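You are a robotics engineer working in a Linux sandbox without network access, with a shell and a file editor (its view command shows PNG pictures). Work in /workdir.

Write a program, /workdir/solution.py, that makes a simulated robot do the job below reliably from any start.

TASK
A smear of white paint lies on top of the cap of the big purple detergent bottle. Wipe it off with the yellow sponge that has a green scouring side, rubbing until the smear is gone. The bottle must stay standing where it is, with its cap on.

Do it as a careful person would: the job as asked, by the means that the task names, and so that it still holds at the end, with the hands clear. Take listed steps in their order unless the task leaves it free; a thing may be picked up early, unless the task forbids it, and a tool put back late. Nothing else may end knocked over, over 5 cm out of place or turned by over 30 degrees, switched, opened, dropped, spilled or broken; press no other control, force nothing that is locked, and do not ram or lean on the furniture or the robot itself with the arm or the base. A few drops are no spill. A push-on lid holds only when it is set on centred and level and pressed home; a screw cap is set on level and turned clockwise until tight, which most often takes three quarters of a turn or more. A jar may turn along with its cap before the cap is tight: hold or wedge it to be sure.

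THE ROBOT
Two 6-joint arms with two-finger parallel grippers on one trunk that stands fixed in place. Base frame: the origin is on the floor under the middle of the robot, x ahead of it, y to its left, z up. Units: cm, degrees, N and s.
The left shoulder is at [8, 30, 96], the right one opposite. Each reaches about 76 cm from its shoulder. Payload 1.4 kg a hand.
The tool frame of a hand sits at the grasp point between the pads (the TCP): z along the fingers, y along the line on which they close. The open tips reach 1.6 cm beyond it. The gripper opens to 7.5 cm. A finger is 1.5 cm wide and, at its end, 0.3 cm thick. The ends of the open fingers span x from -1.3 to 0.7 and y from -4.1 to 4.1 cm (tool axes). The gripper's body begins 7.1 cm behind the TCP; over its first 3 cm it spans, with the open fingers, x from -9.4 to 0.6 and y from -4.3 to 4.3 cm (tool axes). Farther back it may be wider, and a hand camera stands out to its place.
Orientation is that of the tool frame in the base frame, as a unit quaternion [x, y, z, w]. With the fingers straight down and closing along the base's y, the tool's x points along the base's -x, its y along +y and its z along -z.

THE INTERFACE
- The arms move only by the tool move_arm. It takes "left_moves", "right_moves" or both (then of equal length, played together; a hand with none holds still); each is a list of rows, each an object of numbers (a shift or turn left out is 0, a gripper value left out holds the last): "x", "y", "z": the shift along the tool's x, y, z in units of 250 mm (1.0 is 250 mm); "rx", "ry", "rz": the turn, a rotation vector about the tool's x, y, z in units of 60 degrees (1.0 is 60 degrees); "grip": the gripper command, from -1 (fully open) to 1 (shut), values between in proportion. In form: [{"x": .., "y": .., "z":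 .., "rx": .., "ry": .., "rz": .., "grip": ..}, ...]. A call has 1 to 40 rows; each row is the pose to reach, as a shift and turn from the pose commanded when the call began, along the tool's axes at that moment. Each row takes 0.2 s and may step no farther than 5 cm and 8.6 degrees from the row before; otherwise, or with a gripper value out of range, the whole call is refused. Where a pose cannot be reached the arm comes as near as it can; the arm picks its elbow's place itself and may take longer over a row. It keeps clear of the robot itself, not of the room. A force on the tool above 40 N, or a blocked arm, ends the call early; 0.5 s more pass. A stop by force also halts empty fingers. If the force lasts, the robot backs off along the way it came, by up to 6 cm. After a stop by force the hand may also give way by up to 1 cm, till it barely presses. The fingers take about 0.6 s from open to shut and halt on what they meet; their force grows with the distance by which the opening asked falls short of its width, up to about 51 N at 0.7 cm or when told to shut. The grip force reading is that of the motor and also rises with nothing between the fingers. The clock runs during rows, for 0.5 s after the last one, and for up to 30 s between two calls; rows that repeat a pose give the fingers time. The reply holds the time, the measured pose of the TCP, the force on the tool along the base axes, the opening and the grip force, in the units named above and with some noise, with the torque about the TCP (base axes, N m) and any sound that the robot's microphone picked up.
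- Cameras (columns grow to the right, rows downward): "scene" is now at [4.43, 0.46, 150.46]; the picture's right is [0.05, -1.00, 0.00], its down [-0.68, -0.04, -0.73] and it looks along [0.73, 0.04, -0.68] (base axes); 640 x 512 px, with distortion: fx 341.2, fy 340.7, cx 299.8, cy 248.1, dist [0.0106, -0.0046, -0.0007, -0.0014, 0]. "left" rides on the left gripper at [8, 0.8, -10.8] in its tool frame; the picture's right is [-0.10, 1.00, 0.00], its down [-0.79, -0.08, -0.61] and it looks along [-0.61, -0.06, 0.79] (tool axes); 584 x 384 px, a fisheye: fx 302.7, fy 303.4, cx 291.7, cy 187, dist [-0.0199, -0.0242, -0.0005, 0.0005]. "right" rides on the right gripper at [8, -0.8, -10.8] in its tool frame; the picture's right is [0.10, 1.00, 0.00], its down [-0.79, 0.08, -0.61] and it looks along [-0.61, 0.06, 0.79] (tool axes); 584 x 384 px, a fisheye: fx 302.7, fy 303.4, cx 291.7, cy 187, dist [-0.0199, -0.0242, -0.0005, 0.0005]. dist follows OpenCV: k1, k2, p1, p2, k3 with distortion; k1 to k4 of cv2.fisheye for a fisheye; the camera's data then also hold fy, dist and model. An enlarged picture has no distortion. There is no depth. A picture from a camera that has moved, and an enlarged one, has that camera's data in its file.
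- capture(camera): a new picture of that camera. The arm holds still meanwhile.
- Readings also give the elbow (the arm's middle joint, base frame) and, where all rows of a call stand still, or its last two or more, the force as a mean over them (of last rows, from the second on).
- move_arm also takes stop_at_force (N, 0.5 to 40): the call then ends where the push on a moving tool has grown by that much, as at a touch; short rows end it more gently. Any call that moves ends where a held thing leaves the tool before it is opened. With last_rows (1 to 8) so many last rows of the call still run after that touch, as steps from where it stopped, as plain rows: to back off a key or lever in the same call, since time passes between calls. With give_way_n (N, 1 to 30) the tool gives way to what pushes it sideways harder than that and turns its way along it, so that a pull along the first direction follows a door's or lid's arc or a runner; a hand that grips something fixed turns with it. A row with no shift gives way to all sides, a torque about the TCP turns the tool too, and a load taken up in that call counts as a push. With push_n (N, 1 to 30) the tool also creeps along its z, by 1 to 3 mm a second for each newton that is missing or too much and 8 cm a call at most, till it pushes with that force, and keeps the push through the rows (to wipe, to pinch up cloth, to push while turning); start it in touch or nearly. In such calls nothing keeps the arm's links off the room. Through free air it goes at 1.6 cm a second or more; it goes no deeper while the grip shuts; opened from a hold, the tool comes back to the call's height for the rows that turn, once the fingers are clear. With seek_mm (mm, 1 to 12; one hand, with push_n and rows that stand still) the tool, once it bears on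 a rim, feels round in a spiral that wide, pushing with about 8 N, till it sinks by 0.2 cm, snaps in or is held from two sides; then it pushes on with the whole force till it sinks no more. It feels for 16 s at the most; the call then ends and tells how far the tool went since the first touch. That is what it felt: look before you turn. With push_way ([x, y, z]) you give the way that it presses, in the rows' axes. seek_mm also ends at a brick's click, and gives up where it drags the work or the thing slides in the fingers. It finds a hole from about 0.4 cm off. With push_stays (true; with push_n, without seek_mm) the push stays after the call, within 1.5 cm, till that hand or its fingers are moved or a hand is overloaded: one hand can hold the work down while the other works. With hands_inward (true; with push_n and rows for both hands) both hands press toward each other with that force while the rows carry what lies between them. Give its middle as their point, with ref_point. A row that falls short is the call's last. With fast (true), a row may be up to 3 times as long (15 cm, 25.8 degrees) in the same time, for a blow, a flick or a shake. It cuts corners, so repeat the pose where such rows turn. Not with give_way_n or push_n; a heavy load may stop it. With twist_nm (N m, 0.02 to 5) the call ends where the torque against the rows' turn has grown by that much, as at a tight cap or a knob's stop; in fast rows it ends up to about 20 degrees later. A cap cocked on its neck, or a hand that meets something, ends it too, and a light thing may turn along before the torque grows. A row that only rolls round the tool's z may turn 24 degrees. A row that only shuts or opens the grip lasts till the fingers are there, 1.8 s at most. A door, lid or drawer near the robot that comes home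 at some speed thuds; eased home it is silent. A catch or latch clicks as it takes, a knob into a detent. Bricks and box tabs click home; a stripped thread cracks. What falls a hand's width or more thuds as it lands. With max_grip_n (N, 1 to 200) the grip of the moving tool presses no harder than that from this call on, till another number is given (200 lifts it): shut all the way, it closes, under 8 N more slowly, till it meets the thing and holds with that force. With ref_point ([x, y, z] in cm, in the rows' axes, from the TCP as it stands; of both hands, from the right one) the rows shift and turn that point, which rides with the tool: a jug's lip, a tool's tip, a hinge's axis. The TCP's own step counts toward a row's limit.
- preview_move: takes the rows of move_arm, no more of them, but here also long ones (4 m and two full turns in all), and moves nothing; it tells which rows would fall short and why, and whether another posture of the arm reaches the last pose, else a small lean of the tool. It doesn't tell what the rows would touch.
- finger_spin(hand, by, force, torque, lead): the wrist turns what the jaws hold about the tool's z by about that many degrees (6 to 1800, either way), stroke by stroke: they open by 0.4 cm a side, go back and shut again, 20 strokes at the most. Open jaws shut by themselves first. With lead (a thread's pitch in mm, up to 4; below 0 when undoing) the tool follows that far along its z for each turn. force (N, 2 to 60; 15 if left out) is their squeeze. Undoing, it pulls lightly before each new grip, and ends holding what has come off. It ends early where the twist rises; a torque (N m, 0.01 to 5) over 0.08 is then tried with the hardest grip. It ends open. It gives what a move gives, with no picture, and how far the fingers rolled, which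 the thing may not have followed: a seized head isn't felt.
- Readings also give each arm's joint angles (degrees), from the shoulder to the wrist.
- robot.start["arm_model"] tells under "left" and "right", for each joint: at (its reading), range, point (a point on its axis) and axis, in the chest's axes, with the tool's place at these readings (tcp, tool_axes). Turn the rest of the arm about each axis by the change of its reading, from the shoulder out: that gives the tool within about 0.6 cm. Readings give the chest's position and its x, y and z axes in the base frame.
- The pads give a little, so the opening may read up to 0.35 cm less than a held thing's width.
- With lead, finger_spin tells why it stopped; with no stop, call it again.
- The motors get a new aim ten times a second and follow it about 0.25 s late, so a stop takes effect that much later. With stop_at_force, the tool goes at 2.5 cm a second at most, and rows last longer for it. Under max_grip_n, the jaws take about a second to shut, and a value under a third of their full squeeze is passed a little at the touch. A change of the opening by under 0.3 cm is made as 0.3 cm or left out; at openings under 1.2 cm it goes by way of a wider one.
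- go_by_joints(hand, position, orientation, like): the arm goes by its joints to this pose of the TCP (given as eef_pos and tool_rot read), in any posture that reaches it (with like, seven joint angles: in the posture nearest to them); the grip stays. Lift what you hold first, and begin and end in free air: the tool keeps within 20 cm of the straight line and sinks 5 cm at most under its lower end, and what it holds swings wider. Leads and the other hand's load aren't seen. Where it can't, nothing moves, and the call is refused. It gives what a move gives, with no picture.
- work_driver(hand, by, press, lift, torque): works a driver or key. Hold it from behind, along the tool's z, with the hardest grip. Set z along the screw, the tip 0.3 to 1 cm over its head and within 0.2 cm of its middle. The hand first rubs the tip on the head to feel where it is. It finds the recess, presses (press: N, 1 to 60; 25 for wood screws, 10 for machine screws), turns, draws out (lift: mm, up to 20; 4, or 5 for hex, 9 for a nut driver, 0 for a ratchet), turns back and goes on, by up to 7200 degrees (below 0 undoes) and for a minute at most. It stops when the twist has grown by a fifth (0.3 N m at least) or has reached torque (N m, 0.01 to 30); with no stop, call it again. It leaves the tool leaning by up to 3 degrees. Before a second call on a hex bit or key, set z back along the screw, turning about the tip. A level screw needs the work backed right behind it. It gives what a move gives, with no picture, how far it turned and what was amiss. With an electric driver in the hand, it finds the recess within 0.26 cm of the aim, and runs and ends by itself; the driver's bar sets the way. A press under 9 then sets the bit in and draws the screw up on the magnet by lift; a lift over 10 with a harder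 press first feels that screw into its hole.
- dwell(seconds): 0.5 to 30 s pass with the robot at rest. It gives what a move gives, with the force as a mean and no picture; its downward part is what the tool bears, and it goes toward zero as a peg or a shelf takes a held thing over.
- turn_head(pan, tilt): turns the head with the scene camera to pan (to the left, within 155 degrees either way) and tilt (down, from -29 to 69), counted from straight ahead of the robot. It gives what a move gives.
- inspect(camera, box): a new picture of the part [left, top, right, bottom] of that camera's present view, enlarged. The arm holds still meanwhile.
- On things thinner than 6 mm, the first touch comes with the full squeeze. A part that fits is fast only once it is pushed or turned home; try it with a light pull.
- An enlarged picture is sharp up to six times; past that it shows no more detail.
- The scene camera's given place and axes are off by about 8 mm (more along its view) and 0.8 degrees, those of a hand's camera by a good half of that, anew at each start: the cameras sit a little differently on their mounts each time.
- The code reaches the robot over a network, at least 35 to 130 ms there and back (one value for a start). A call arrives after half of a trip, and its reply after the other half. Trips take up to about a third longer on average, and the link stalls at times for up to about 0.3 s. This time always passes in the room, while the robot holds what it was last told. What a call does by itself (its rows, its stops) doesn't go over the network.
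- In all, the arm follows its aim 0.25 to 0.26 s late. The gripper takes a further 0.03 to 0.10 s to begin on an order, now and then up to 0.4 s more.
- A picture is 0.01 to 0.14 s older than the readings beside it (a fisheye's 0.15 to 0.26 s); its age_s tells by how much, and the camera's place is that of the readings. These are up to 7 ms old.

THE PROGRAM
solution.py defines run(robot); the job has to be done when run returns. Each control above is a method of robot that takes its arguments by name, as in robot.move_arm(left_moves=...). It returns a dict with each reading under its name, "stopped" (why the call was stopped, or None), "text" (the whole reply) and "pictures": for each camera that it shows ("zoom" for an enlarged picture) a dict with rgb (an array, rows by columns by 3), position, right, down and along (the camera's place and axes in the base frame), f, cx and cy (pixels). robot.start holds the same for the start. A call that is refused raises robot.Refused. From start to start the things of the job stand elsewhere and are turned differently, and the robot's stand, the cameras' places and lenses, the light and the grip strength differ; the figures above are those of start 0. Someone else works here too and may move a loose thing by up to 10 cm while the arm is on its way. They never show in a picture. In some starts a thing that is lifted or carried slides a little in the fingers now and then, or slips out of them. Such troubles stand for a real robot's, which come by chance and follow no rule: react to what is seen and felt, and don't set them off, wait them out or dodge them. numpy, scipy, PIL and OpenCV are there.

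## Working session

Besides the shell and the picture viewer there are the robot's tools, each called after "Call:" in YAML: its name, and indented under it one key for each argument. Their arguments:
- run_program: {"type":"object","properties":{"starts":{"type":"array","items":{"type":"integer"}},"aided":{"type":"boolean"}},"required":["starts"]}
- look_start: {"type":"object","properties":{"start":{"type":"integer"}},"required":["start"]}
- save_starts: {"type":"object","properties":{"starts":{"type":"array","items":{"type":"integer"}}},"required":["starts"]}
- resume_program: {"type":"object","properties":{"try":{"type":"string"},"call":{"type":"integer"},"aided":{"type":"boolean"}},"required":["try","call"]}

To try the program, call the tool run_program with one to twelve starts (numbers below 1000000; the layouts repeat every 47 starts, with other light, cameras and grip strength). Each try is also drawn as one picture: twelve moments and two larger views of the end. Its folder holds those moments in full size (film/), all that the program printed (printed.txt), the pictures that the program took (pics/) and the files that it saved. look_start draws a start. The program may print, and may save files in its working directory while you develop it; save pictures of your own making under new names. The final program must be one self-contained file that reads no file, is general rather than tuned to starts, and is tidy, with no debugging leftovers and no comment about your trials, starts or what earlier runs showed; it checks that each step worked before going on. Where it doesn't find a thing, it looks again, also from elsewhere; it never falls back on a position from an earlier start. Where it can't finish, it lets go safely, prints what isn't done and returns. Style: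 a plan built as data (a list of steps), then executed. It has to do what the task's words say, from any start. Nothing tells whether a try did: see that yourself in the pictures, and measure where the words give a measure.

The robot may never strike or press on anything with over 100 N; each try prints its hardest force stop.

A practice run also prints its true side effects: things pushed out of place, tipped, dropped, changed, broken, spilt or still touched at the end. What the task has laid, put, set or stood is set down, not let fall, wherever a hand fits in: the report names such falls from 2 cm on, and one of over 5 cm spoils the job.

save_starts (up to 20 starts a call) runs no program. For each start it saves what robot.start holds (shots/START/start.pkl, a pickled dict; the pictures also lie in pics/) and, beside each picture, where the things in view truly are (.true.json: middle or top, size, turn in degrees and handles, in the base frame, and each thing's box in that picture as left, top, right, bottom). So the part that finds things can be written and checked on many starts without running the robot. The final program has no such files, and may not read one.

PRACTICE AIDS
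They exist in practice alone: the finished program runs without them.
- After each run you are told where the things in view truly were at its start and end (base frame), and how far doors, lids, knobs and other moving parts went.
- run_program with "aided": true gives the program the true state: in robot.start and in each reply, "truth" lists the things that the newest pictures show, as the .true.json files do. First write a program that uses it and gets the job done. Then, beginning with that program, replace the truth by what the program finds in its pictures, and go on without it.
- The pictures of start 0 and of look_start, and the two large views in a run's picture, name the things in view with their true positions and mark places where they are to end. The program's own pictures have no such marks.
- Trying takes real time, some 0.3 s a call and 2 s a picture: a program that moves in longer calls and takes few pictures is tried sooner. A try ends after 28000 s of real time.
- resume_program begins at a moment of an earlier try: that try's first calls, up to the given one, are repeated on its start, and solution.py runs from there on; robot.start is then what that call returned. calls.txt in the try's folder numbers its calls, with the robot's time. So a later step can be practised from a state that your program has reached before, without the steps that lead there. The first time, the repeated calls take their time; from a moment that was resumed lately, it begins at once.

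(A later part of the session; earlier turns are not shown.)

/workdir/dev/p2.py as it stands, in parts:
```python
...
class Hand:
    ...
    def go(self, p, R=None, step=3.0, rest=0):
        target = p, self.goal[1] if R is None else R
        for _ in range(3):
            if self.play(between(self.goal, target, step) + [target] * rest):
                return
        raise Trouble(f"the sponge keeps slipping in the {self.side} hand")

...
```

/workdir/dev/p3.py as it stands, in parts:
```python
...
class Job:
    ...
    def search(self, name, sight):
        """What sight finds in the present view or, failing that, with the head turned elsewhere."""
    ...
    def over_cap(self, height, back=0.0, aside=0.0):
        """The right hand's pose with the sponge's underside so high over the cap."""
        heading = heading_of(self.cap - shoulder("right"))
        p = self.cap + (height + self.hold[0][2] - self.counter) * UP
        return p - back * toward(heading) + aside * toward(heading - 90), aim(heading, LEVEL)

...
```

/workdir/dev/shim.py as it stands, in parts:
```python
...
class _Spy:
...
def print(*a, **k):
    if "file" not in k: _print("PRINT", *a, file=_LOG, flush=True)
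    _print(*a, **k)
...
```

```bash
cd /workdir/dev; cat p2.py; cat shim.py; cat mk.sh; cat brief.sh; cat ends.py
```

```text
# ---------------------------------------------------------------- the arms

def shoulder(side):
    return np.array([6.0, 30.0 if side == "left" else -30.0, 96.0])


def posture(side, p, R):
    """Joint angles for a tool pose, and about how many cm remain before the reach or a range ends."""
    sign = 1 if side == "left" else -1
    z = R[:, 2]
    wrist = p - PALM * z - CRANK * R[:, 0] - shoulder(side)
    azimuth = heading_of(wrist)
    out, across = toward(azimuth), toward(azimuth + 90)
    dip = wrap(np.degrees(np.arctan2(z @ out, z[2])) - 120) + 120
    link = rotation(dip * across) @ UP
    x = np.cross(across, link)
    roll = np.degrees(np.arctan2(R[:, 0] @ np.cross(z, x), R[:, 0] @ x))
    span = wrist - WRIST * link - 2 * out
    bend = np.arccos(np.clip((span @ span - UPPER_ARM ** 2 - FOREARM ** 2) / (2 * UPPER_ARM * FOREARM), -1, 1))
    lean = np.degrees(np.arctan2(span @ out, span[2])
                      - np.arctan2(FOREARM * np.sin(bend), UPPER_ARM + FOREARM * np.cos(bend)))
    elbow = np.degrees(bend) + ELBOW_KINK
    swing = np.degrees(np.arcsin(np.clip(z @ across, -1, 1)))
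    q = np.array([-sign * azimuth, lean, 0, elbow, dip - lean - elbow, 90 + sign * swing, -sign * roll])
    return q, min(UPPER_ARM + FOREARM - norm(span), np.minimum(q - JOINT_LOW, JOINT_HIGH - q).min() / 3)


class Hand:
    """One arm. Its poses are true ones, as far as its camera has told them from the readings."""

    def __init__(self, robot, side):
        self.robot, self.side = robot, side
        self.mount = np.zeros(3)
        self.parked = True
        self.offset = np.zeros(3), np.eye(3)
        self.note(robot.start)
        self.command = self.goal = self.reading

    def note(self, reply):
        self.reading = (np.array(reply[f"{self.side}_eef_pos"], float),
                        Rotation.from_quat(reply[f"{self.side}_tool_rot"]).as_matrix())
        self.width = reply[f"{self.side}_gripper_width"]
        self.squeeze = reply[f"{self.side}_finger_force"]

    @property
    def pose(self):
        return self.reading[0] + self.offset[0], self.offset[1] @ self.reading[1]

    @property
    def holds(self):
        return self.squeeze > HOLDING_FORCE

    def as_read(self, p, R):
        return p - self.offset[0], self.offset[1].T @ R

    def shortfall(self, p, R):
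        """The shift toward the shoulder, mostly none, that brings a command within reach."""
        inward = unit((shoulder(self.side) - p) * FLAT)
        for pull in np.arange(0, 4, 0.1):
            if posture(self.side, p + pull * inward, R)[1] > 0.15:
                return pull * inward
        raise Trouble(f"the {self.side} hand cannot reach {p.round()}")

    def take_in(self, reply):
        """Note a move's reply. False if it was cut short only because the held sponge gave a little."""
        self.note(reply)
        if reply["stopped"] or "out of reach" in reply["text"]:
            self.command, self.goal = self.reading, self.pose
        if reply["stopped"] and not ("left the tool" in reply["stopped"] and self.holds):
            raise Trouble(f"the {self.side} arm {reply['stopped']}")
        return not reply["stopped"]

    def play(self, poses):
        for start in range(0, len(poses), 40):
            p0, R0 = self.command
            rows = []
            for goal in poses[start:start + 40]:
                p, R = p0 + goal[0] - self.goal[0], R0 @ self.goal[1].T @ goal[1]
                pulled = self.shortfall(p, R)
                p = p + pulled
                numbers = np.r_[R0.T @ (p - p0) / 25, turn_of(R0.T @ R) / 60]
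                rows.append(dict(zip(("x", "y", "z", "rx", "ry", "rz"), numbers.tolist())))
            reply = self.robot.move_arm(**{f"{self.side}_moves": rows})
            self.command, self.goal = (p, R), (goal[0] + pulled, goal[1])
            if not self.take_in(reply):
                return False
        return True

    def go(self, p, R=None, step=3.0, rest=0):
        target = p, self.goal[1] if R is None else R
        for _ in range(3):
            if self.play(between(self.goal, target, step) + [target] * rest):
                return
        raise Trouble(f"the sponge keeps slipping in the {self.side} hand")

    def shift(self, by, step=3.0, rest=0):
        self.go(self.goal[0] + by, step=step, rest=rest)

    def settle(self):
        """Make up for what sag and friction have left between the goal and the pose."""
        goal = self.goal
        for _ in range(2):
            if norm(self.pose[0] - goal[0]) > 0.6:
                self.goal = self.pose
                self.go(*goal, step=1.0, rest=1)

    def swing(self, p, R):
        """Go by the joints through free air."""
        p, R = self.as_read(p, R)
        p = p + self.shortfall(p + UP, R)
        reply = self.robot.go_by_joints(hand=self.side, position=p.tolist(),
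                                        orientation=Rotation.from_matrix(R).as_quat().tolist(),
                                        like=posture(self.side, p, R)[0].tolist())
        self.parked = False
        self.take_in(reply)
        self.command, self.goal = self.reading, self.pose

    def grip(self, width):
        self.take_in(self.robot.move_arm(**{f"{self.side}_moves": [{"grip": 1 - 2 * width / OPEN}]}))

    def take_hold(self):
        self.grip(GRIP_WIDTH)
        self.check_hold()

    def check_hold(self):
        if not self.holds:
            raise Trouble(f"the {self.side} hand does not hold the sponge")

    def park(self):
        self.swing(*PARKED[self.side])
        self.parked = True

    def picture(self):
        cam = dict(self.robot.capture(camera=self.side)["pictures"][self.side])
        (p, R), tilt = self.reading, self.offset[1]
        cam["position"] = self.pose[0] + tilt @ (cam["position"] - R @ self.mount - p)
        cam.update({axis: tilt @ cam[axis] for axis in ("right", "down", "along")})
        return cam

    def relocate(self, seen, known, turn=np.eye(3)):
        """Correct the pose by a point that the camera has seen elsewhere than it is known to be."""
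        shift, tilt = known + turn @ (self.pose[0] - seen) - self.reading[0], turn @ self.offset[1]
        if norm(shift) > 6 or norm(turn_of(tilt)) > 16:
            raise Trouble(f"the {self.side} hand finds things moved")
        self.offset = shift, tilt
        self.goal = self.pose


# ---- development log
import traceback
np.set_printoptions(precision=1, suppress=True, linewidth=200)
_LOG = open("log.txt", "w")
def _log(*a):
    print(*a, file=_LOG, flush=True)
class _Spy:
    def __init__(s, robot):
        s._r = robot; s.start = robot.start; s.Refused = robot.Refused; s.n = 0; s.t = 0
    def __getattr__(s, name):
        f = getattr(s._r, name)
        def call(**kw):
            s.n += 1
            r = f(**kw); s.t = r.get("t", s.t)
            if name in ("capture", "inspect"):
                txt = ""
                for x in r.get("truth", []) or []:
                    if x["name"] == "sponge":
                        c = np.array(x["corners"]); e = max(c[2] - c[1], c[1] - c[0], key=lambda v: norm(v[:2]))
                        txt += f" SPONGE {x['centre']} {wrap(heading_of(e), 180):.0f} top {x['top_z']}"
                    if x["name"] == "lid": txt += f" LID {x['centre']}"
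                _log(f"  [{s.n}] {name} {kw['camera']}{txt}")
            if r.get("stopped"): _log("  STOP", r["stopped"], [r[h + k] for h in ("left", "right") for k in ("_gripper_width", "_finger_force")])
            for k in r:
                if "out of reach" in k: _log("  SHORT", r[k])
            return r
        return call
def _after(owner, name, show):
    f = owner[name] if isinstance(owner, dict) else getattr(owner, name)
    def g(*a, **k):
        out = f(*a, **k)
        _log(show(out, *a, **k)); return out
    if isinstance(owner, dict): owner[name] = g
    else: setattr(owner, name, g)
def _hand(tag):
    return lambda out, h, *a, **k: (f"  [{h.robot.n}] t{h.robot.t:.0f} {h.side[0]} {tag} goal{h.goal[0]} off{h.pose[0]-h.goal[0]} rot{turn_of(h.pose[1]@h.goal[1].T)}"
        f" lag{h.reading[0]-h.command[0]} w{h.width} g{h.squeeze} room{posture(h.side,*h.command)[1]:.1f}")
_after(Hand, "play", _hand("play")); _after(Hand, "swing", _hand("swing")); _after(Hand, "grip", _hand("grip"))
_after(Hand, "relocate", lambda out, h, seen, known, *a: f"     relocate by {known-seen} offset{h.offset[0]} tilt{turn_of(h.offset[1])} pose{h.pose[0]}")
_after(globals(), "fit_sponge", lambda s, *a, **k: f"     fit_sponge " + (f"{s.p} h{s.heading:.1f} up{s.ground[:,2]*57.3} {s.lie}" if s else "None"))
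_after(globals(), "fit_cap", lambda p, *a, **k: f"     fit_cap {p}")
_after(globals(), "fit_edge", lambda p, *a, **k: f"     fit_edge {p}")
_after(globals(), "fit_mount", lambda p, *a, **k: f"     fit_mount {p}")
_after(globals(), "paint_on", lambda p, *a, **k: f"     paint {p[0]:.4f} haze {p[1]:.3f}")
_after(globals(), "fit_end", lambda p, *a, **k: f"     fit_end {p}")
_after(globals(), "fingertip_path", lambda p, s, t, turn, pull: f"== tips r{t.roll} t{turn:.0f} p{pull}")
def _announce(name):
    f = getattr(Job, name)
    def g(job, *a, **k):
        _log("==", name, *[round(float(v), 1) for v in a if np.isscalar(v)]); return f(job, *a, **k)
    setattr(Job, name, g)
for _n in ("lift_over", "withdraw", "scrub"):
    _announce(_n)
_W = {}
def _wrapped(f):
    def g(job):
        _log("====", f.__name__); return f(job)
    return _W.setdefault(f, g)
PLAN = [s._replace(action=_wrapped(s.action), again_from=_wrapped(s.again_from)) for s in PLAN]
_print = print
def print(*a, **k):
    if "file" not in k: _print("PRINT", *a, file=_LOG, flush=True)
    _print(*a, **k)
_run = run
def run(robot):
    try:
        _run(_Spy(robot))
    except Exception as e:
        _log(traceback.format_exc()); print("EXC", repr(e))
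#!/bin/bash
cd /workdir/dev; cat p1.py p2.py p3.py "$@" > ../solution.py; python3 -m py_compile ../solution.py
#!/bin/bash
# one short line per event of the given runs
for d in "$@"; do echo "## $d"; python3 - $d/log.txt <<'PY'
import sys,re
out=[];last=None
for l in open(sys.argv[1]):
    l=l.strip()
    if l.startswith('== ') and 'scrub' not in l: out.append(l[3:])
    elif 'scrub' in l: out.append('s'+l.split()[2])
    elif l.startswith('paint'): out.append('p'+l.split()[1][1:5]+'/'+l.split()[3][1:])
    elif l.startswith('STOP') and 'left the tool' in l: out.append('!gave'+l[l.rindex('['):].replace(' ',''))
    elif l.startswith('PRINT Done'): out.append('DONE')
    elif l.startswith(('STOP','SHORT','PRINT','Trace')): out.append('\n  !'+l[:110]+'\n ')
    elif 'None' in l: out.append('!'+l)
    elif 'inspect' in l and 'SPONGE' in l:
        m=re.search(r'SPONGE (\[.*?\] -?\d+) top (\S+)',l);t=m.group(1).replace(', 91.6]',']').replace(' ','',2)
        if t!=last and not re.search(r',1[12]\d\.\d\]',t): out.append(t)
        last=t
print(' '.join(out)[:900])
PY
done
import sys,glob
from PIL import Image,ImageDraw
ds=sys.argv[1:];W=220;cols=6
M=Image.new('RGB',(W*cols,W*((len(ds)+cols-1)//cols)))
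for k,d in enumerate(ds):
    f=sorted(glob.glob(d+'/pics/*_zoom.png'),key=lambda f:int(f.split('/')[-1].split('_')[0]))[-1]
    im=Image.open(f).convert('RGB').crop((170,150,470,450)).resize((W,W),Image.LANCZOS);ImageDraw.Draw(im).text((3,3),d.split('/')[-1],fill=(255,0,0))
    M.paste(im,(k%cols*W,k//cols*W))
M.save('/workdir/dev/m.jpg',quality=92)
```

```bash
cd /workdir/dev; cat p3.py
```

```text
# ---------------------------------------------------------------- the job

PARKED = {"left": (np.array([36.0, 39.0, 100.0]), aim(0, 80)),
          "right": (np.array([34.0, -34.0, 100.0]), aim(0, 80))}
GAZES = [(15, 50), (-15, 45), (35, 55), (0, 62), (0, 30)]
HAND_OUTLINE = np.array([[x, side * y, z] for side in (1, -1) for x, y, z in
                         [(0, 4.3, 1.6), (-9.4, 4.3, -7.1), (0.6, 4.3, -7.1), (10, 3, -11), (-4, 4, -22)]])
LEVEL = 5.0             # the right hand's pitch while it has the sponge
GRIP_WIDTH = 4.5        # a harder squeeze folds the sponge
ENOUGH_ROOM = 1.0
CLEAN = 0.003           # share of the cap's top that may still look pale

# Two spread fingertips can turn the sponge; a hand rolled on its side reaches farther but only pulls.
Touch = namedtuple("Touch", "pitch roll width beyond")
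SPREAD = Touch(43, 0, 4.2, -0.3)
ROLLED = [Touch(28, roll, 1.3, 0.5) for roll in (60, -60)]


def lying(p, heading, counter, lie="green up"):
    sponge = Sponge(np.array(p, float), rotation(heading * UP) @ LIES[lie], lie)
    sponge.p[2] = counter + sponge.height / 2
    return sponge


def backed(pose, back, up=0.0):
    return pose[0] - back * pose[1][:, 2] + up * UP, pose[1]


def pinch(sponge, flip, pitch, back):
    """The tool pose that takes the sponge by its width from above."""
    heading = sponge.heading + flip
    return sponge.p - back * toward(heading) + (sponge.height / 2 - 0.9) * UP, aim(heading, pitch)


def fingertip_path(sponge, touch, turn, pull):
    """Tool poses with the fingertips on the sponge's top, as it turns and comes toward the left shoulder."""
    azimuth = heading_of(sponge.p - shoulder("left"))
    poses = []
    for share in np.linspace(0, 1, 15):
        R = aim(azimuth + (share - 0.5) * turn, touch.pitch, touch.roll)
        tips = sponge.p + sponge.height / 2 * UP + (touch.beyond - share * pull) * toward(azimuth)
        poses.append((tips - R @ FINGERTIP, R))
    return poses


class Job:
    def __init__(self, robot):
        self.robot = robot
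        self.left, self.right = Hand(robot, "left"), Hand(robot, "right")
        self.wide = robot.start["pictures"]["scene"]
        self.counter = self.edge = self.cap = self.dock = self.sponge = self.home = self.hold = None

    # Looking with the head camera.

    def zoom(self, point, power=6):
        size = np.array(self.wide["rgb"].shape[1::-1])
        half = size / power / 2
        centre = np.clip(project(self.wide, point), half, size - half)
        box = [int(v) for v in np.r_[centre - half, centre + half]]
        return self.robot.inspect(camera="scene", box=box)["pictures"]["zoom"]

    def search(self, name, sight):
        """What sight finds in the present view or, failing that, with the head turned elsewhere."""
        for gaze in [None, *GAZES]:
            if gaze:
                self.robot.turn_head(pan=gaze[0], tilt=gaze[1])
            self.wide = self.robot.capture(camera="scene")["pictures"]["scene"]
            found = sight()
            if found is not None:
                return found
        raise Trouble(f"{name} is not to be seen")

    def sight_sponge(self):
        counter = self.counter or USUAL_COUNTER_HEIGHT
        for spot in sponge_spots(self.wide, counter)[:3]:
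            cam = self.zoom(spot)
            guess = guess_sponge(cam, spot, counter)
            seen = guess and fit_sponge(cam, guess, tilt=1.0)
            if seen:
                self.counter = self.counter or seen.p[2] - seen.height / 2
                p = at_height(cam, project(cam, seen.p), self.counter + seen.height / 2)
                return lying(p, seen.heading, self.counter, seen.lie)
        return None

    def sight_cap(self):
        spot = cap_spot(self.wide, self.counter)
        if spot is None:
            return None
        cam = self.zoom(spot)
        cap = fit_cap(cam, spot, tilt=1.0)
        return None if cap is None else (cap, *paint_on(cam, cap))

    def sight_edge(self):
        for before in (13, 23, 6):
            point = np.array([self.cap[0] - before, (self.cap[1] + self.sponge.p[1]) / 2, self.counter])
            edge = fit_edge(self.zoom(point, 4), point)
            if edge is not None:
                return edge[0]
        return None

    def find_sponge(self):
        self.sponge = self.search("the sponge", self.sight_sponge)

    def find_cap(self):
        self.cap, self.paint, self.haze = self.search("the cap", self.sight_cap)

    # Moving the sponge about with the left hand.

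    def room(self, poses):
        """The cm that the left hand has to spare at these poses, in its reach and from the bottle."""
        outline = np.vstack([HAND_OUTLINE @ R.T + p for p, R in poses])
        clear = np.linalg.norm((outline - self.cap) * FLAT, axis=1).min() - BOTTLE_RADIUS
        return min(clear + 1, *(posture("left", *self.left.as_read(*pose))[1] for pose in poses))

    def best_pinch(self, target):
        """The room left by the best way to lift the sponge over to a target, and its two poses."""
        def room(pose):
            return self.room([pose, backed(pose, 0, 3), backed(pose, 9, 3)])

        ways = []
        for pitch in (47, 60, 75):
            for back in (1.0, 2.5):
                take, lay = (max((pinch(s, flip, pitch, back) for flip in (0, 180)), key=room)
                             for s in (self.sponge, target))
                ways.append((min(room(take), room(lay)), take, lay))
        return max(ways, key=lambda way: min(way[0], 4))

    def look_for_sponge(self, hand, fit):
        """What fit finds of the sponge in a hand's picture, if need be from a little farther off."""
        seen = fit(hand.picture(), self.sponge)
        if seen is None:
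            hand.go(*backed(hand.goal, 1.5, 1.2), step=1.0, rest=1)
            seen = fit(hand.picture(), self.sponge)
        if seen is None:
            raise Trouble("the sponge is not where it was")
        return seen

    def close_in(self, pose, width, gaps):
        """Bring the left hand toward a pose at the sponge, correcting it by a look from each gap."""
        hand, known = self.left, self.sponge
        hand.swing(*backed(pose, gaps[0] + 1.5, 3))
        if width < OPEN:
            hand.grip(width)
        for gap in gaps:
            hand.go(*backed(pose, gap), step=1.5, rest=1)
            seen = self.look_for_sponge(hand, fit_sponge)
            hand.relocate(seen.p, known.p, known.R @ seen.R.T)
        self.home = self.home or known

    def lift_over(self, take, lay):
        """Take the sponge at one pose and lay it down at another."""
        hand = self.left
        self.close_in(take, OPEN, gaps=(7.5, 4.5))
        hand.go(*take, step=1.0)
        hand.settle()
        hand.take_hold()
        hand.shift(3.5 * UP, step=1.5)
        hand.go(*backed(lay, 0, 3.5), step=2.0)
        hand.check_hold()
        hand.go(*lay, step=1.0, rest=1)
        hand.settle()
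        self.leave_left()
        self.find_sponge()

    def slide(self, ways):
        """Press on the sponge, turn it and draw it nearer, in the first of these ways that there is room for."""
        hand = self.left
        for touch, turn, pull in ways:
            path = fingertip_path(self.sponge, touch, turn, pull)
            if self.room([backed(path[0], 0, 1), path[-1]]) > 0.3:
                break
        else:
            return False
        self.close_in(path[0], touch.width, gaps=(6.5,))
        hand.go(*backed(path[0], 0, 1), step=1.0)
        hand.go(*backed(path[0], 0, -2), step=0.6, rest=1)
        hand.play([backed(pose, 0, -2) for pose in path + path[-1:]])
        hand.shift(5 * UP, step=1.5)
        self.leave_left()
        self.find_sponge()
        return True

    def leave_left(self):
        """Set down what the left hand holds, and park it."""
        hand = self.left
        if hand.holds and hand.pose[0][2] > self.counter + self.sponge.height:
            hand.go(hand.pose[0] * FLAT + (self.counter + self.sponge.height - 1) * UP, step=1.0, rest=1)
        hand.grip(OPEN)
        if hand.pose[0][2] < self.counter + 9:
            hand.go(*backed(hand.goal, 5, 3), step=2.0)
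        hand.park()

    # Carrying the sponge with the right hand.

    def over_cap(self, height, back=0.0, aside=0.0):
        """The right hand's pose with the sponge's underside so high over the cap."""
        heading = heading_of(self.cap - shoulder("right"))
        p = self.cap + (height + self.hold[0][2] - self.counter) * UP
        return p - back * toward(heading) + aside * toward(heading - 90), aim(heading, LEVEL)

    def way_up(self):
        """Poses that lead from where the right hand took the sponge up past the bottle's shoulder."""
        return [backed(self.hold, 0, 4), backed(self.hold, 0, 14), self.over_cap(4, back=7, aside=-10)]

    def scrub(self, press, sweep):
        hand = self.right
        hand.go(*self.over_cap(2))
        hand.go(*self.over_cap(-press), step=0.5, rest=1)
        p, R = hand.goal
        hand.play([(p + [0.4 * np.sin(a / 3), sweep * np.sin(a), 0], R) for a in np.linspace(0, 6 * np.pi, 37)])
        hand.go(*self.over_cap(3), step=1.0)
        hand.go(*self.over_cap(3, back=2, aside=9), rest=1)
        hand.check_hold()

    def leave_right(self):
        """Lay what the right hand holds where it took it, and park it."""
        hand = self.right
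        if hand.pose[0][2] > self.cap[2] - 2:
            hand.go(hand.goal[0] * FLAT + self.over_cap(3.5)[0][2] * UP)
            for pose in self.way_up()[:0:-1]:
                hand.go(*pose)
        if hand.holds:
            hand.go(*self.way_up()[0])
            hand.go(*backed(self.hold, 0, -0.5), step=1.0, rest=1)
        hand.grip(OPEN)
        p, R = hand.goal
        back = unit(R[:, 2] * FLAT)
        hand.shift(-np.clip(p[0] - self.dock.p[0] + 11, 0, 11) * back, step=1.5)
        hand.go(hand.goal[0] * FLAT + (self.counter + 12) * UP)
        hand.park()

    def withdraw(self):
        for hand, leave in ((self.right, self.leave_right), (self.left, self.leave_left)):
            if not hand.parked:
                leave()

    # The steps.

    def prepare(self):
        for hand in (self.left, self.right):
            mount = fit_mount(self.robot.start["pictures"][hand.side], *hand.reading)
            hand.go(hand.goal[0] * FLAT + (PARKED[hand.side][0][2] - 2) * UP)
            hand.park()
            if mount is None:
                mount = fit_mount(hand.picture(), *hand.reading)
            if mount is not None:
                hand.mount = mount

    def survey(self):
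        self.find_sponge()
        self.find_cap()
        self.edge = self.edge or self.search("the counter's edge", self.sight_edge)
        beside = np.clip(self.sponge.p[1] - self.cap[1], 16.5, 19)
        self.dock = lying([self.edge + 5.2, self.cap[1] + beside, 0], 10, self.counter)

    def bring(self):
        for _ in range(8):
            off = self.sponge.p - self.dock.p
            if -1.2 < off[0] < 1.6 and abs(off[1]) < 4 and abs(wrap(self.sponge.heading - 10, 180)) < 15:
                return
            room, take, lay = self.best_pinch(self.dock)
            if room > ENOUGH_ROOM:
                self.lift_over(take, lay)
                continue
            askew = wrap(heading_of(self.sponge.p - shoulder("left")) - self.sponge.heading, 180)
            ways = [(SPREAD, np.clip(askew, -most, most), 2 if abs(askew) > 45 else 4) for most in (60, 40)]
            if not self.slide(ways + [(touch, 0, 6) for touch in ROLLED]):
                raise Trouble("the left hand cannot get at the sponge")
        raise Trouble("the sponge does not come to the edge")

    def take(self):
        hand, heading = self.right, wrap(self.sponge.heading, 180)
        p, R, ahead = self.sponge.p + 0.1 * UP, aim(heading, LEVEL), toward(heading)
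        hand.swing(p - 13 * ahead + 10 * UP, R)
        hand.go(p - 13 * ahead + 3 * UP, R, step=2.0)
        for gap, height in ((11.5, 3.0), (8.5, 0.7), (7, 0)):
            hand.go(p - gap * ahead + height * UP, R, step=1.0, rest=1)
            hand.relocate(self.look_for_sponge(hand, fit_end), self.sponge.end)
        hand.go(p, R, step=1.0)
        self.hold = hand.pose
        hand.take_hold()

    def reach_cap(self):
        hand = self.right
        self.find_cap()
        for pose, step in zip(self.way_up(), (1.0, 2.5, 2.5)):
            hand.go(*pose, step=step)
        for height, back in ((3.5, 5.0), (2.5, 2.5)):
            hand.go(*self.over_cap(height, back), rest=2)
            seen = fit_cap(hand.picture(), self.cap)
            if seen is None:
                raise Trouble("the cap is not where it was")
            hand.relocate(seen, self.cap)
        hand.check_hold()

    def rub(self):
        press = 1.0
        for bout in range(10):
            paint, haze = self.paint, self.haze
            self.scrub(press, 2.2 if bout else 1.5)
            cap, self.paint, self.haze = self.search("the cap", self.sight_cap)
            if norm(cap - self.cap) > 2.5:
                raise Trouble("the bottle has moved")
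            if max(paint, self.paint) < CLEAN and haze - self.haze < 0.012:
                return
            if self.paint > max(CLEAN, 0.6 * paint):
                press = min(press + 0.5, 3.0)
        raise Trouble("paint is left on the cap")

    def lay_down(self):
        self.leave_right()
        self.find_sponge()

    def put_back(self):
        home = self.home or self.sponge
        inward = unit((shoulder("left") - home.p) * FLAT)
        if norm(self.sponge.p - home.p) > 3 or abs(wrap(home.heading - self.sponge.heading, 180)) > 20:
            for turn, nearer in sorted(((t, d) for t in range(-90, 91, 10) for d in (0, 1.5, 3, 4.2)),
                                       key=lambda c: abs(c[0]) + 8 * c[1]):
                target = lying(home.p + nearer * inward, home.heading + turn, self.counter)
                room, take, lay = self.best_pinch(target)
                if room > ENOUGH_ROOM:
                    self.lift_over(take, lay)
                    break
        for _ in range(2):
            askew = wrap(home.heading - self.sponge.heading, 180)
            if abs(askew) > 20:
                self.slide([(SPREAD, np.clip(askew, -most, most), 0) for most in (60, 40, 25)])

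    def verify(self):
        self.find_cap()
        if self.paint > CLEAN:
            raise Trouble("paint is left on the cap")


Step = namedtuple("Step", "name action again_from")
PLAN = [
    Step("get the hands ready", Job.prepare, Job.prepare),
    Step("find the sponge, the cap and the counter's edge", Job.survey, Job.survey),
    Step("bring the sponge to the edge", Job.bring, Job.survey),
    Step("take the sponge flat", Job.take, Job.survey),
    Step("carry it over the cap", Job.reach_cap, Job.survey),
    Step("rub the paint off", Job.rub, Job.survey),
    Step("lay the sponge down", Job.lay_down, Job.lay_down),
    Step("put it back in its place", Job.put_back, Job.put_back),
    Step("see that the cap is clean", Job.verify, Job.survey),
]
RETRIES = 5


def run(robot):
    job = Job(robot)
    actions = [step.action for step in PLAN]
    index = retries = 0
    while index < len(PLAN):
        step = PLAN[index]
        try:
            step.action(job)
            index += 1
        except (Trouble, robot.Refused) as trouble:
            print(f"Could not {step.name}: {trouble}")
            job.withdraw()
            retries += 1
            if retries > RETRIES:
                print("Not done:", "; ".join(left.name for left in PLAN[index:]))
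                return
            index = actions.index(step.again_from)
    print("Done: the cap is clean and the sponge is laid down.")
```

```bash
cd /workdir/runs; ls -d 017_* 016_*; ls 017_*19*/ ; ls 017_*19*/pics; cat 017_*19*/printed.txt | tail -30; ../dev/brief.sh 017_*; cat ../dev/mont.py
```

```text
016_start0
016_start12
016_start15
016_start35
016_start43
017_start0
017_start1
017_start19
017_start29
017_start40
017_start45
017_start48
017_start5
017_start52
017_start53
017_start57
017_start8
calls.txt
film
film.png
log.txt
pics
printed.txt
solution.py
000_left.json
000_left.png
000_right.json
000_right.png
000_scene.json
000_scene.png
005_scene.json
005_scene.png
006_zoom.json
006_zoom.png
007_scene.json
007_scene.png
008_zoom.json
008_zoom.png
009_scene.json
009_scene.png
010_zoom.json
010_zoom.png
013_left.json
013_left.png
015_left.json
015_left.png
026_scene.json
026_scene.png
027_zoom.json
027_zoom.png
031_right.json
031_right.png
034_right.json
034_right.png
036_right.json
036_right.png
039_scene.json
039_scene.png
040_zoom.json
040_zoom.png
046_right.json
046_right.png
048_right.json
048_right.png
056_scene.json
056_scene.png
057_zoom.json
057_zoom.png
064_scene.json
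064_scene.png
065_zoom.json
065_zoom.png
072_scene.json
072_scene.png
073_zoom.json
073_zoom.png
085_scene.json
085_scene.png
086_zoom.json
086_zoom.png
089_left.json
089_left.png
091_left.json
091_left.png
102_scene.json
102_scene.png
103_zoom.json
103_zoom.png
104_scene.json
104_scene.png
105_zoom.json
105_zoom.png
Done: the cap is clean and the sponge is laid down.
## 017_start0
[53.5,18.3]88 p.940/.464 tips r0 t60 p2 [52.2,19.2]-38 lift_over [51.9,14.6]10 [52.0,14.5,91.7] 11 p.939/.445 s1.0 p.280/.135 s1.0 p.000/.053 s1.0 p.000/.043 [53.8,14.5]11 lift_over [53.5,17.8]-73 p.000/.042 DONE
## 017_start1
[62.2,10.7]-86 p.935/.460 tips r0 t60 p2 [61.1,11.3]-30 lift_over 
  !SHORT row 1 (row 1: the arm can't take that pose from this posture; short by 0.0 cm and 3.0 degrees)
  [47.2,3.9]4 [47.2,4.1,91.7] 7 p.929/.441 s1.0 p.221/.121 s1.0 p.000/.054 s1.0 p.000/.046 [48.8,3.6]6 !fit_sponge None lift_over [62.3,11.1]-57 !fit_sponge None tips r0 t-30 p0 [62.8,11.3]-79 !fit_sponge None p.000/.046 DONE
## 017_start19
[63.9,6.2]7 p.945/.475 lift_over [57.0,6.9]9 [57.0,6.9,91.7] 8 p.943/.454 s1.0 p.240/.144 s1.0 p.000/.055 s1.0 p.000/.046 [57.4,6.4]10 lift_over [63.8,6.1]-2 p.000/.046 DONE
## 017_start29
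[52.4,2.9]69 !fit_sponge None p.946/.469 tips r0 t60 p2 [51.1,3.0]-57 !fit_sponge None lift_over [51.5,2.2]10 [51.5,2.6,91.8] 10 p.943/.447 s1.0 p.231/.143 s1.0 p.000/.053 s1.0 p.000/.047 [52.1,2.6]12 lift_over [52.4,3.6]-72 tips r0 t-39 p0 [52.8,4.0]74 p.000/.048 DONE
## 017_start40
[55.6,4.3]-78 p.956/.481 tips r0 t51 p2 [54.7,4.5]-26 lift_over !gave[4.46,5.7,7.49,0.0] [56.6,3.6]10 !gave[7.46,0.1,4.62,8.1] [56.8,3.6,91.8] 10 p.953/.460 s1.0 p.205/.132 s1.0 p.000/.058 s1.0 p.000/.050 [57.7,3.4]11 lift_over [56.0,4.9]-68 p.000/.051 DONE
## 017_start45
[47.7,5.6]-49 p.931/.461 lift_over !gave[4.46,6.4,7.5,0.0] [46.4,6.4]10 [46.5,6.5,91.7] 11 p.928/.439 s1.0 p.080/.107 s1.0 p.000/.049 s1.0 p.000/.041 [47.7,6.6]10 lift_over [47.9,5.4]-49 p.000/.043 DONE
## 017_start48
[62.2,10.7]-86 p.945/.465 tips r0 t60 p2 [60.5,11.3]-34 lift_over !gave[4.45,5.7,7.5,0.0] [46.1,3.9]10 !gave[7.5,0.1,4.46,8.5] [46.3,4.0,91.8] 11 p.942/.445 s1.0 p.301/.133 s1.0 p.000/.057 s1.0 p.000/.049 [48.0,3.7]12 lift_over !gave[4.39,7.0,7.45,0.1] [62.8,10.7]-55 tips r0 t-31 p0 [63.4,10.9]-78 p.000/.050 DONE
## 017_start5
[63.4,10.4]-52 p.946/.472 tips r0 t32 p4 [60.1,11.5]-20 lift_over [56.7,9.1]9 !gave[7.45,0.1,4.45,9.2] [56.8,9.2,91.8] 8 p.942/.450 s1.0 p.167/.117 s1.0 p.000/.054 s1.0 p.000/.048 [57.4,8.6]15 lift_over [63.9,10.6]-41 p.000/.048 DONE
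## 017_start52
[63.4,10.4]-52 p.944/.477 lift_over !gave[4.46,6.1,7.5,0.0] [56.4,8.9]9 !gave[7.47,0.1,4.46,10.3] [56.5,8.8,91.7] 7 p.939/.456 s1.0 p.255/.125 s1.0 p.000/.059 s1.0 p.000/.049 [57.6,8.4]9 lift_over [63.5,11.0]-41 p.000/.050 DONE
## 017_start53
[52.5,18.2]70 p.941/.467 tips r0 t-60 p2 [50.8,18.6]12 lift_over [51.5,14.2]9 [51.6,14.1,91.7] 9 p.938/.444 s1.0 p.136/.121 s1.0 p.000/.051 s1.0 p.000/.043 [52.0,14.4]10 lift_over [52.5,18.0]36 tips r0 t33 p0 [52.7,17.9]61 p.000/.045 DONE
## 017_start57
[51.6,16.1]23 p.948/.479 lift_over !gave[4.46,6.6,7.49,0.0] [51.1,8.9]10 !gave[7.49,0.0,4.5,7.1] [51.2,9.2,91.8] 10 p.945/.458 s1.0 p.115/.115 s1.0 p.000/.058 s1.0 p.000/.050 [52.1,8.9]10 lift_over [52.0,16.4]19 p.000/.052 DONE
## 017_start8
[67.3,16.4]-45 p.957/.473 tips r0 t32 p4 [64.1,17.3]-16 lift_over [56.9,14.4]9 [57.1,14.3,91.7] 8 p.956/.453 s1.0 p.319/.123 s1.0 p.000/.063 s1.0 p.000/.054 [58.0,13.6]16 lift_over [67.4,16.3]-26 p.000/.055 DONE
import sys,glob
from PIL import Image,ImageDraw
cols=int(sys.argv[1]);w=int(sys.argv[2]);fs=sys.argv[3:]
ims=[Image.open(f).convert('RGB') for f in fs]
ims=[i.resize((w,int(i.height*w/i.width))) for i in ims]
rows=[ims[i:i+cols] for i in range(0,len(ims),cols)]
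H=[max(i.height for i in r) for r in rows]
M=Image.new('RGB',(w*cols,sum(H)));y=0;k=0
for r,h in zip(rows,H):
    for j,i in enumerate(r):
        M.paste(i,(j*w,y));p=fs[k].split('/');ImageDraw.Draw(M).text((j*w+3,y+3),(p[-3] if len(p)>2 else '')+' '+p[-1],fill=(255,0,0));k+=1
    y+=h
M.save('/workdir/dev/m.jpg',quality=88)
```

```bash
cd /workdir/runs; cat > ../dev/seq.py <<'E'
import sys,glob,json,re
import numpy as np
from PIL import Image,ImageDraw
W=260
rows=[]
for d in sys.argv[1:]:
    L=open(d+'/log.txt').read().split('\n');ns=[];last=None
    for l in L:
        m=re.search(r'\[(\d+)\] inspect',l)
        if m:last=int(m.group(1))
        if l.strip().startswith('paint'):ns.append(last)
    rows.append([(d,n) for n in ns[1:]][-5:])
M=Image.new('RGB',(W*max(map(len,rows)),W*len(rows)))
for j,r in enumerate(rows):
    for i,(d,n) in enumerate(r):
        im=Image.open(f'{d}/pics/{n:03d}_zoom.png').convert('RGB');w,h=im.size
        im=im.crop((w//2-120,h//2-100,w//2+120,h//2+140)).resize((W,W),Image.LANCZOS);ImageDraw.Draw(im).text((3,3),f'{d} {n}',fill=(255,0,0));M.paste(im,(i*W,j*W))
M.save('/workdir/dev/m.jpg',quality=92)
E
python3 ../dev/seq.py 017_start19 017_start5 017_start0 017_start8
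```

```text
Traceback (most recent call last):
  File "/workdir/runs/../dev/seq.py", line 16, in <module>
    im=Image.open(f'{d}/pics/{n:03d}_zoom.png').convert('RGB');w,h=im.size
       ~~~~~~~~~~^^^^^^^^^^^^^^^^^^^^^^^^^^^^^^
FileNotFoundError: [Errno 2] No such file or directory: '017_start19/pics/037_zoom.png'
```

View /workdir/dev/m.jpg

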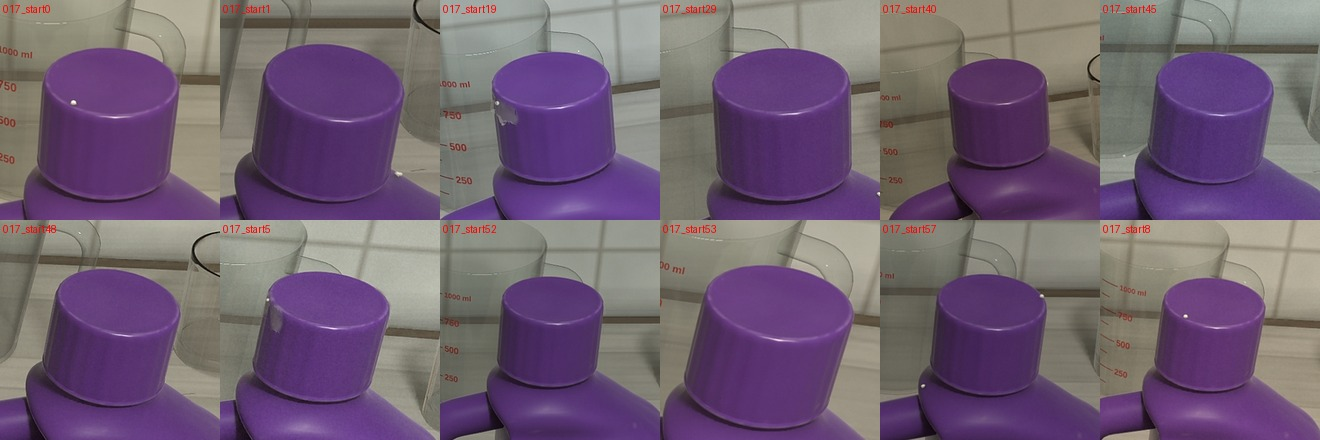

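```bash
cd /workdir/runs; cat > ../dev/seq.py <<'E'
import sys,glob,json,re
import numpy as np
from PIL import Image,ImageDraw
W=260
rows=[]
for d in sys.argv[1:]:
    fs=sorted(glob.glob(d+'/pics/*_zoom.png'),key=lambda f:int(f.split('/')[-1].split('_')[0]))
    L=open(d+'/log.txt').read().split('\n');ns=[];k=-1
    for l in L:
        if re.search(r'\[(\d+)\] inspect',l):k+=1
        if l.strip().startswith('paint'):ns.append(fs[k])
    rows.append(ns[1:][-5:])
M=Image.new('RGB',(W*max(map(len,rows)),W*len(rows)))
for j,r in enumerate(rows):
    for i,f in enumerate(r):
        im=Image.open(f).convert('RGB');w,h=im.size
        im=im.crop((w//2-140,h//2-120,w//2+140,h//2+160)).resize((W,W),Image.LANCZOS);ImageDraw.Draw(im).text((3,3),f,fill=(255,0,0));M.paste(im,(i*W,j*W))
M.save('/workdir/dev/m.jpg',quality=92)
E
python3 ../dev/seq.py 017_start19 017_start5 017_start0 017_start8
```

```text
(no output)
```

View /workdir/dev/m.jpg

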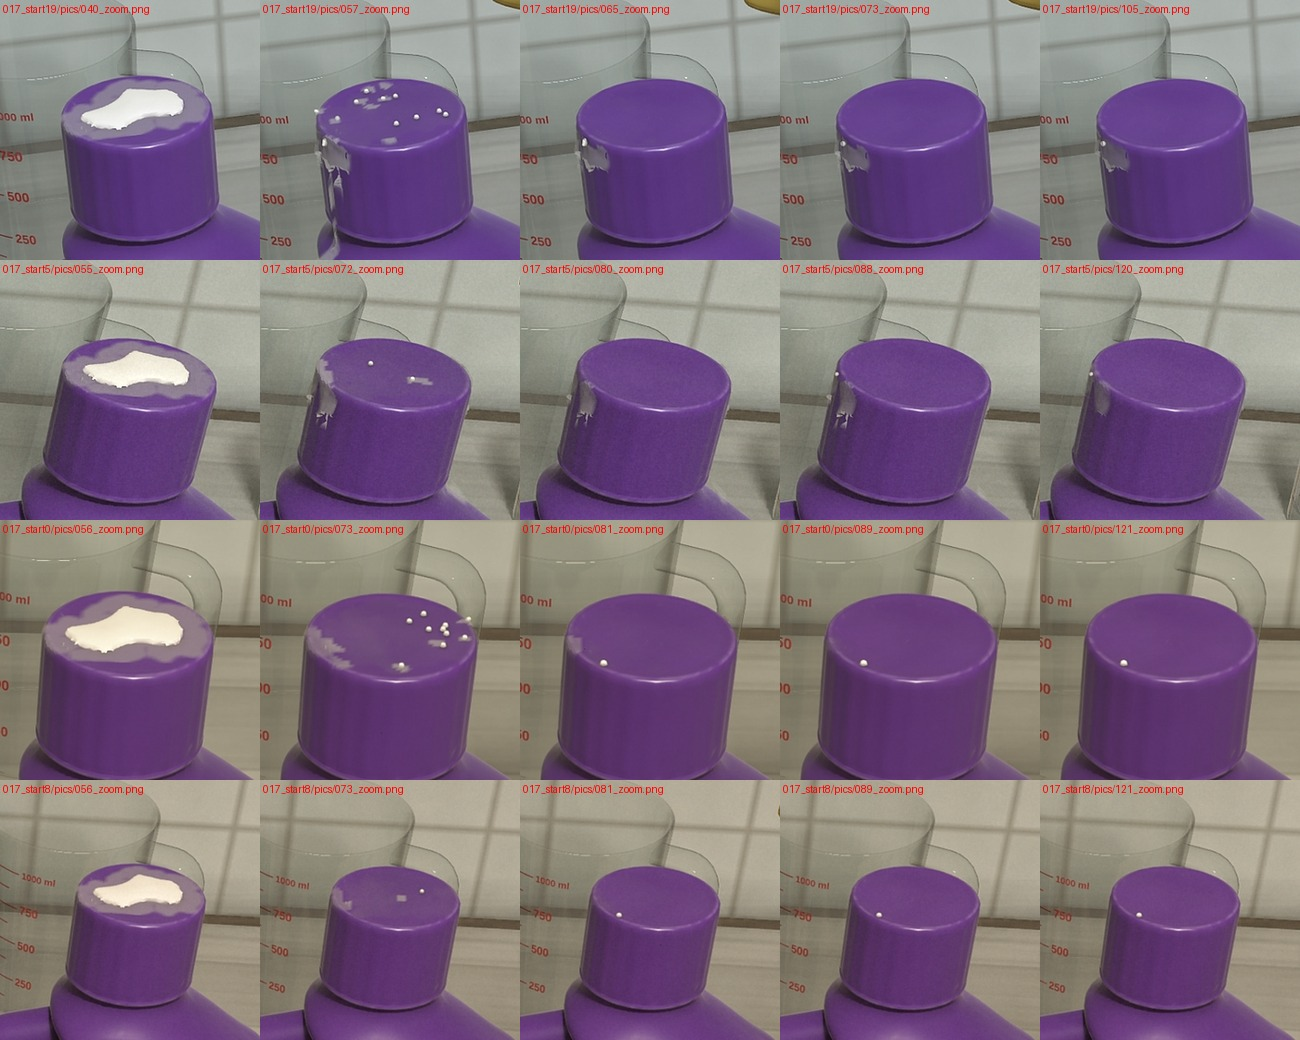

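```bash
cd /workdir/runs; sed -n 36,60p 017_start19/calls.txt | cut -c1-200; grep -n -A22 '==== reach_cap' 017_start19/log.txt | cut -c1-170; grep -B3 '==== reach_cap' 017_start19/log.txt | cut -c1-170
```

```text
36 31.3 s capture
37 31.3 s inspect
38 33.0 s move_arm
39 34.4 s move_arm
40 36.7 s move_arm
41 38.5 s move_arm
42 38.6 s capture
43 39.9 s move_arm
44 39.9 s capture
45 40.8 s move_arm
46 42.8 s move_arm
47 50.7 s move_arm
48 52.1 s move_arm
49 53.6 s move_arm
50 53.7 s capture
51 53.8 s inspect
52 55.3 s move_arm
53 57.3 s move_arm
54 65.2 s move_arm
55 66.6 s move_arm
56 68.1 s move_arm
57 68.2 s capture
58 68.3 s inspect
59 69.9 s move_arm
60 71.8 s move_arm
58:==== reach_cap
59-  [36] capture scene SPONGE [57.0, 6.9, 91.7] 8 top 93.3 LID [65.0, -10.0, 116.6]
60-  [37] inspect scene SPONGE [57.0, 6.9, 91.7] 8 top 93.3 LID [65.0, -10.0, 116.6]
61-     fit_cap [ 64.3  -9.2 118.7]
62-     paint 0.9431 haze 0.454
63-  [38] t33 r play goal[56.3  7.7 96.2] off[ 0.1  0.  -1.6] rot[-1.5  0.9 -0. ] lag[-0.3 -0.1 -2.1] w4.64 g8.6 room11.1
64-  [39] t34 r play goal[ 56.3   7.7 106.2] off[ 0.4  0.1 -1.7] rot[-1.3  0.9 -0. ] lag[-0.   0.  -2.2] w4.64 g8.6 room8.1
65-  [40] t37 r play goal[ 54.3  -2.1 124.6] off[ 0.8  0.5 -1.5] rot[-1.1  0.8 -0. ] lag[ 0.5  0.4 -2. ] w4.64 g9.3 room4.1
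66-  [41] t38 r play goal[ 59.6 -10.9 124.1] off[ 0.3  0.  -0.1] rot[-0.4 -0.2 -0.2] lag[-0.1 -0.1 -0.6] w4.64 g9.4 room3.9
67-  [42] capture right SPONGE [60.4, -11.6, 123.4] 18 top 125.1 LID [65.0, -10.0, 116.6]
68-     fit_cap [ 64.7  -9.2 119.1]
69-     relocate by [-0.4  0.  -0.4] offset[-0.9  0.6 -1. ] tilt[0. 0. 0.] pose[ 59.5 -10.8 123.6]
70-  [43] t40 r play goal[ 61.9 -10.  123.1] off[0.  0.2 0. ] rot[-0.3 -0.1  0.1] lag[-0.   0.1 -0.5] w4.64 g8.5 room2.5
71-  [44] capture right SPONGE [62.9, -10.7, 122.9] 19 top 124.7 LID [65.0, -10.0, 116.6]
72-     fit_cap [ 64.1  -9.2 118.7]
73-     relocate by [0.2 0.1 0. ] offset[-0.7  0.7 -1. ] tilt[0. 0. 0.] pose[ 62.2  -9.8 123.1]
74-==== rub
75-== scrub 1.0 1.5
76-  [45] t41 r play goal[ 64.3  -9.2 122.6] off[-0.  -0.1  0. ] rot[-0.2 -0.1  0.2] lag[-0.1  0.  -0.5] w4.64 g9.0 room1.3
77-  [46] t43 r play goal[ 64.3  -9.2 119.6] off[0.3 0.  0.9] rot[ 0.3 -1.7  0.1] lag[0.3 0.1 0.3] w4.67 g9.0 room3.3
78-  [47] t51 r play goal[ 64.3  -9.2 119.6] off[-0.1 -0.2  0.8] rot[ 0.3 -1.2  0.9] lag[-0.1 -0.1  0.3] w4.67 g8.4 room3.3
79-  [48] t52 r play goal[ 64.3  -9.2 123.6] off[ 0.  -0.2  0. ] rot[-0.2 -0.2  0.5] lag[ 0.  -0.1 -0.5] w4.64 g8.9 room0.6
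80-  [49] t54 r play goal[ 65.4 -18.3 123.6] off[ 0.5 -0.  -1.2] rot[-0.   1.8 -0. ] lag[ 0.4  0.1 -1.7] w4.64 g9.4 room1.2
     relocate by [0.1 0.  0.2] offset[-0.5  0.6 -0.6] tilt[0. 0. 0.] pose[49.4  6.6 92.2]
  [34] t30 r play goal[56.2  7.8 92. ] off[ 0.1 -0.1  0.2] rot[ 0.2 -0.4  0. ] lag[-0.3 -0.2 -0.3] w7.51 g0.0 room11.5
  [35] t31 r grip goal[56.2  7.8 92. ] off[ 0.1 -0.1  0.2] rot[ 0.1 -0.6  0.1] lag[-0.3 -0.2 -0.3] w4.67 g9.5 room11.5
==== reach_cap
```

```bash
cd /workdir/dev; cat > exp.py <<'E'
"""usage: exp.py RUN body.py -> builds a solution that resumes just before the rubbing"""
import sys,re,numpy as np
d,body=sys.argv[1:3]
L=open(f'/workdir/runs/{d}/log.txt').read()
pre,post=L.split('==== rub')[0],L.split('==== rub')[1]
vec=lambda s:[float(v) for v in s.split()]
seg=pre[pre.rindex('==== reach_cap'):]
cap=vec(re.search(r'fit_cap \[(.*?)\]',seg).group(1))
off=vec(re.findall(r'offset\[(.*?)\]',seg)[-1]);lag=vec(re.findall(r'lag\[(.*?)\]',seg)[-1])
n=int(re.findall(r'\[(\d+)\] capture right',seg)[-1])
z=vec(re.search(r'goal\[(.*?)\]',post).group(1))[2]-2-cap[2]
src=''.join(open(f).read() for f in('p1.py','p2.py','p3.py','shim.py'))
src+=f'''
def _mk(robot):
    robot=_Spy(robot);robot.start=dict(robot.start);robot.start["pictures"]=robot.capture(camera="scene")["pictures"]
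    job=Job(robot);h=job.right;job.counter=90.0;job.cap=np.array({cap});job.hold=(np.array([0,0,90+{z}]),np.eye(3))
    h.offset=np.array({off}),np.eye(3);h.goal=h.pose;h.command=(h.reading[0]-{lag},h.reading[1]);h.parked=False
    job.paint,job.haze=0.94,0.45
    return job
def look(job):
    job.right.go(*job.over_cap(3), step=1.0);job.right.go(*job.over_cap(3,back=2,aside=9),rest=1);job.search("c",job.sight_cap);job.right.go(*job.over_cap(2))
'''+open(body).read()
open('../solution.py','w').write(src);print(d,'call',n)
E
cat > e1.py <<'E'
def run(robot):
    job=_mk(robot);h=job.right
    h.go(*job.over_cap(2))
    for press,rest in ((-0.3,5),(0.2,5),(0.6,5),(1.0,10),(1.0,20)):
        h.go(*job.over_cap(-press),step=0.3,rest=rest);look(job)
E
sed -i 's/rows.append(ns\[1:\]\[-5:\])/rows.append(ns[-int(os.environ.get("N",5)):])/; s/^import sys,glob/import os,sys,glob/; s/^W=260/W=int(os.environ.get("W",220))/' seq.py
python3 exp.py 017_start19 e1.py
```

```text
017_start19 call 44
```

Call:
resume_program:
  try: "017_start19"
  call: 44
  aided: true

```text
start 19: the program ran to its end; ended at 84 s after 32 calls; force stops 0; side effects: sponge is still touched; picture: runs/018_start19/film.png
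truly, at the start (base frame, cm): sponge middle [63.9, 6.2, 91.6]; canvas patch middle [66.7, -32.7, 90.1], its own corners [[74.5, -41.0, 90.7], [75.0, -25.4, 90.1], [59.3, -24.7, 90.2], [58.8, -40.4, 90.1]], 100% lying open; laundry detergent middle [65.0, -10.0, 104.1], turned 90.0 degrees; acrylic paints drawer middle [68.9, -55.5, 70.3], slid to 0.0 (shut 0.0, open 35.0); lid middle [65.0, -10.0, 116.6], turned 90.0 degrees
truly, at the end (base frame, cm): sponge middle [65.3, -10.5, 121.5]; lid middle [65.0, -10.0, 116.6], turned 90.0 degrees; laundry detergent middle [65.0, -10.0, 104.1], turned 90.0 degrees; mixing dish middle [81.0, 2.0, 91.0], turned 90.0 degrees; teaspoon middle [85.0, -18.0, 90.7], turned 90.0 degrees; canvas patch middle [66.7, -32.7, 90.1], its own corners [[74.5, -41.0, 90.7], [75.0, -25.4, 90.1], [59.3, -24.7, 90.2], [58.8, -40.4, 90.1]], 100% lying open; measuring jug middle [101.0, -10.0, 97.2], turned -120.0 degrees
truly, parts that move: acrylic paints drawer slides from 0 (shut) to 350 (open) mm: 0 at the start, 0 to 0 on the way, 0 at the end; small spray bottle trigger turns from 0 (shut) to 20 (open) degrees: -0 at the start, -0 to -0 on the way, -0 at the end; dyes cupboard door turns from 0 (shut) to 100 (open) degrees: 0 at the start, 0 to 0 on the way, 0 at the end
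```

```bash
cd /workdir/runs; python3 ../dev/seq.py 018_start19; grep -A0 -E 'play|paint' 018_start19/log.txt | grep -E 'paint|119|120|121' | cut -c1-130
```

```text
  [3] t44 r play goal[ 64.3  -9.2 120.9] off[ 0.4  0.1 -0.3] rot[-0.   0.1  0.2] lag[ 0.4  0.2 -0.8] w4.67 g9.0 room2.4
     paint 0.9747 haze 0.387
  [9] t51 r play goal[ 64.3  -9.2 120.4] off[ 0.5 -0.1  0.1] rot[ 0.2 -0.6  0.4] lag[ 0.4  0.  -0.4] w4.67 g9.1 room2.7
     paint 0.8377 haze 0.294
  [15] t59 r play goal[ 64.3  -9.2 120. ] off[ 0.5 -0.   0.5] rot[ 0.4 -1.3  0.3] lag[ 0.5  0.1 -0. ] w4.67 g8.6 room3.0
     paint 0.5396 haze 0.205
  [21] t68 r play goal[ 64.3  -9.2 119.6] off[ 0.4 -0.   0.8] rot[ 0.5 -1.6  0.4] lag[0.4 0.1 0.3] w4.67 g9.2 room3.2
     paint 0.2250 haze 0.106
  [27] t79 r play goal[ 64.3  -9.2 119.6] off[ 0.4 -0.1  0.8] rot[ 0.5 -1.6  0.4] lag[ 0.4 -0.   0.3] w4.67 g9.2 room3.2
     paint 0.0576 haze 0.067
```

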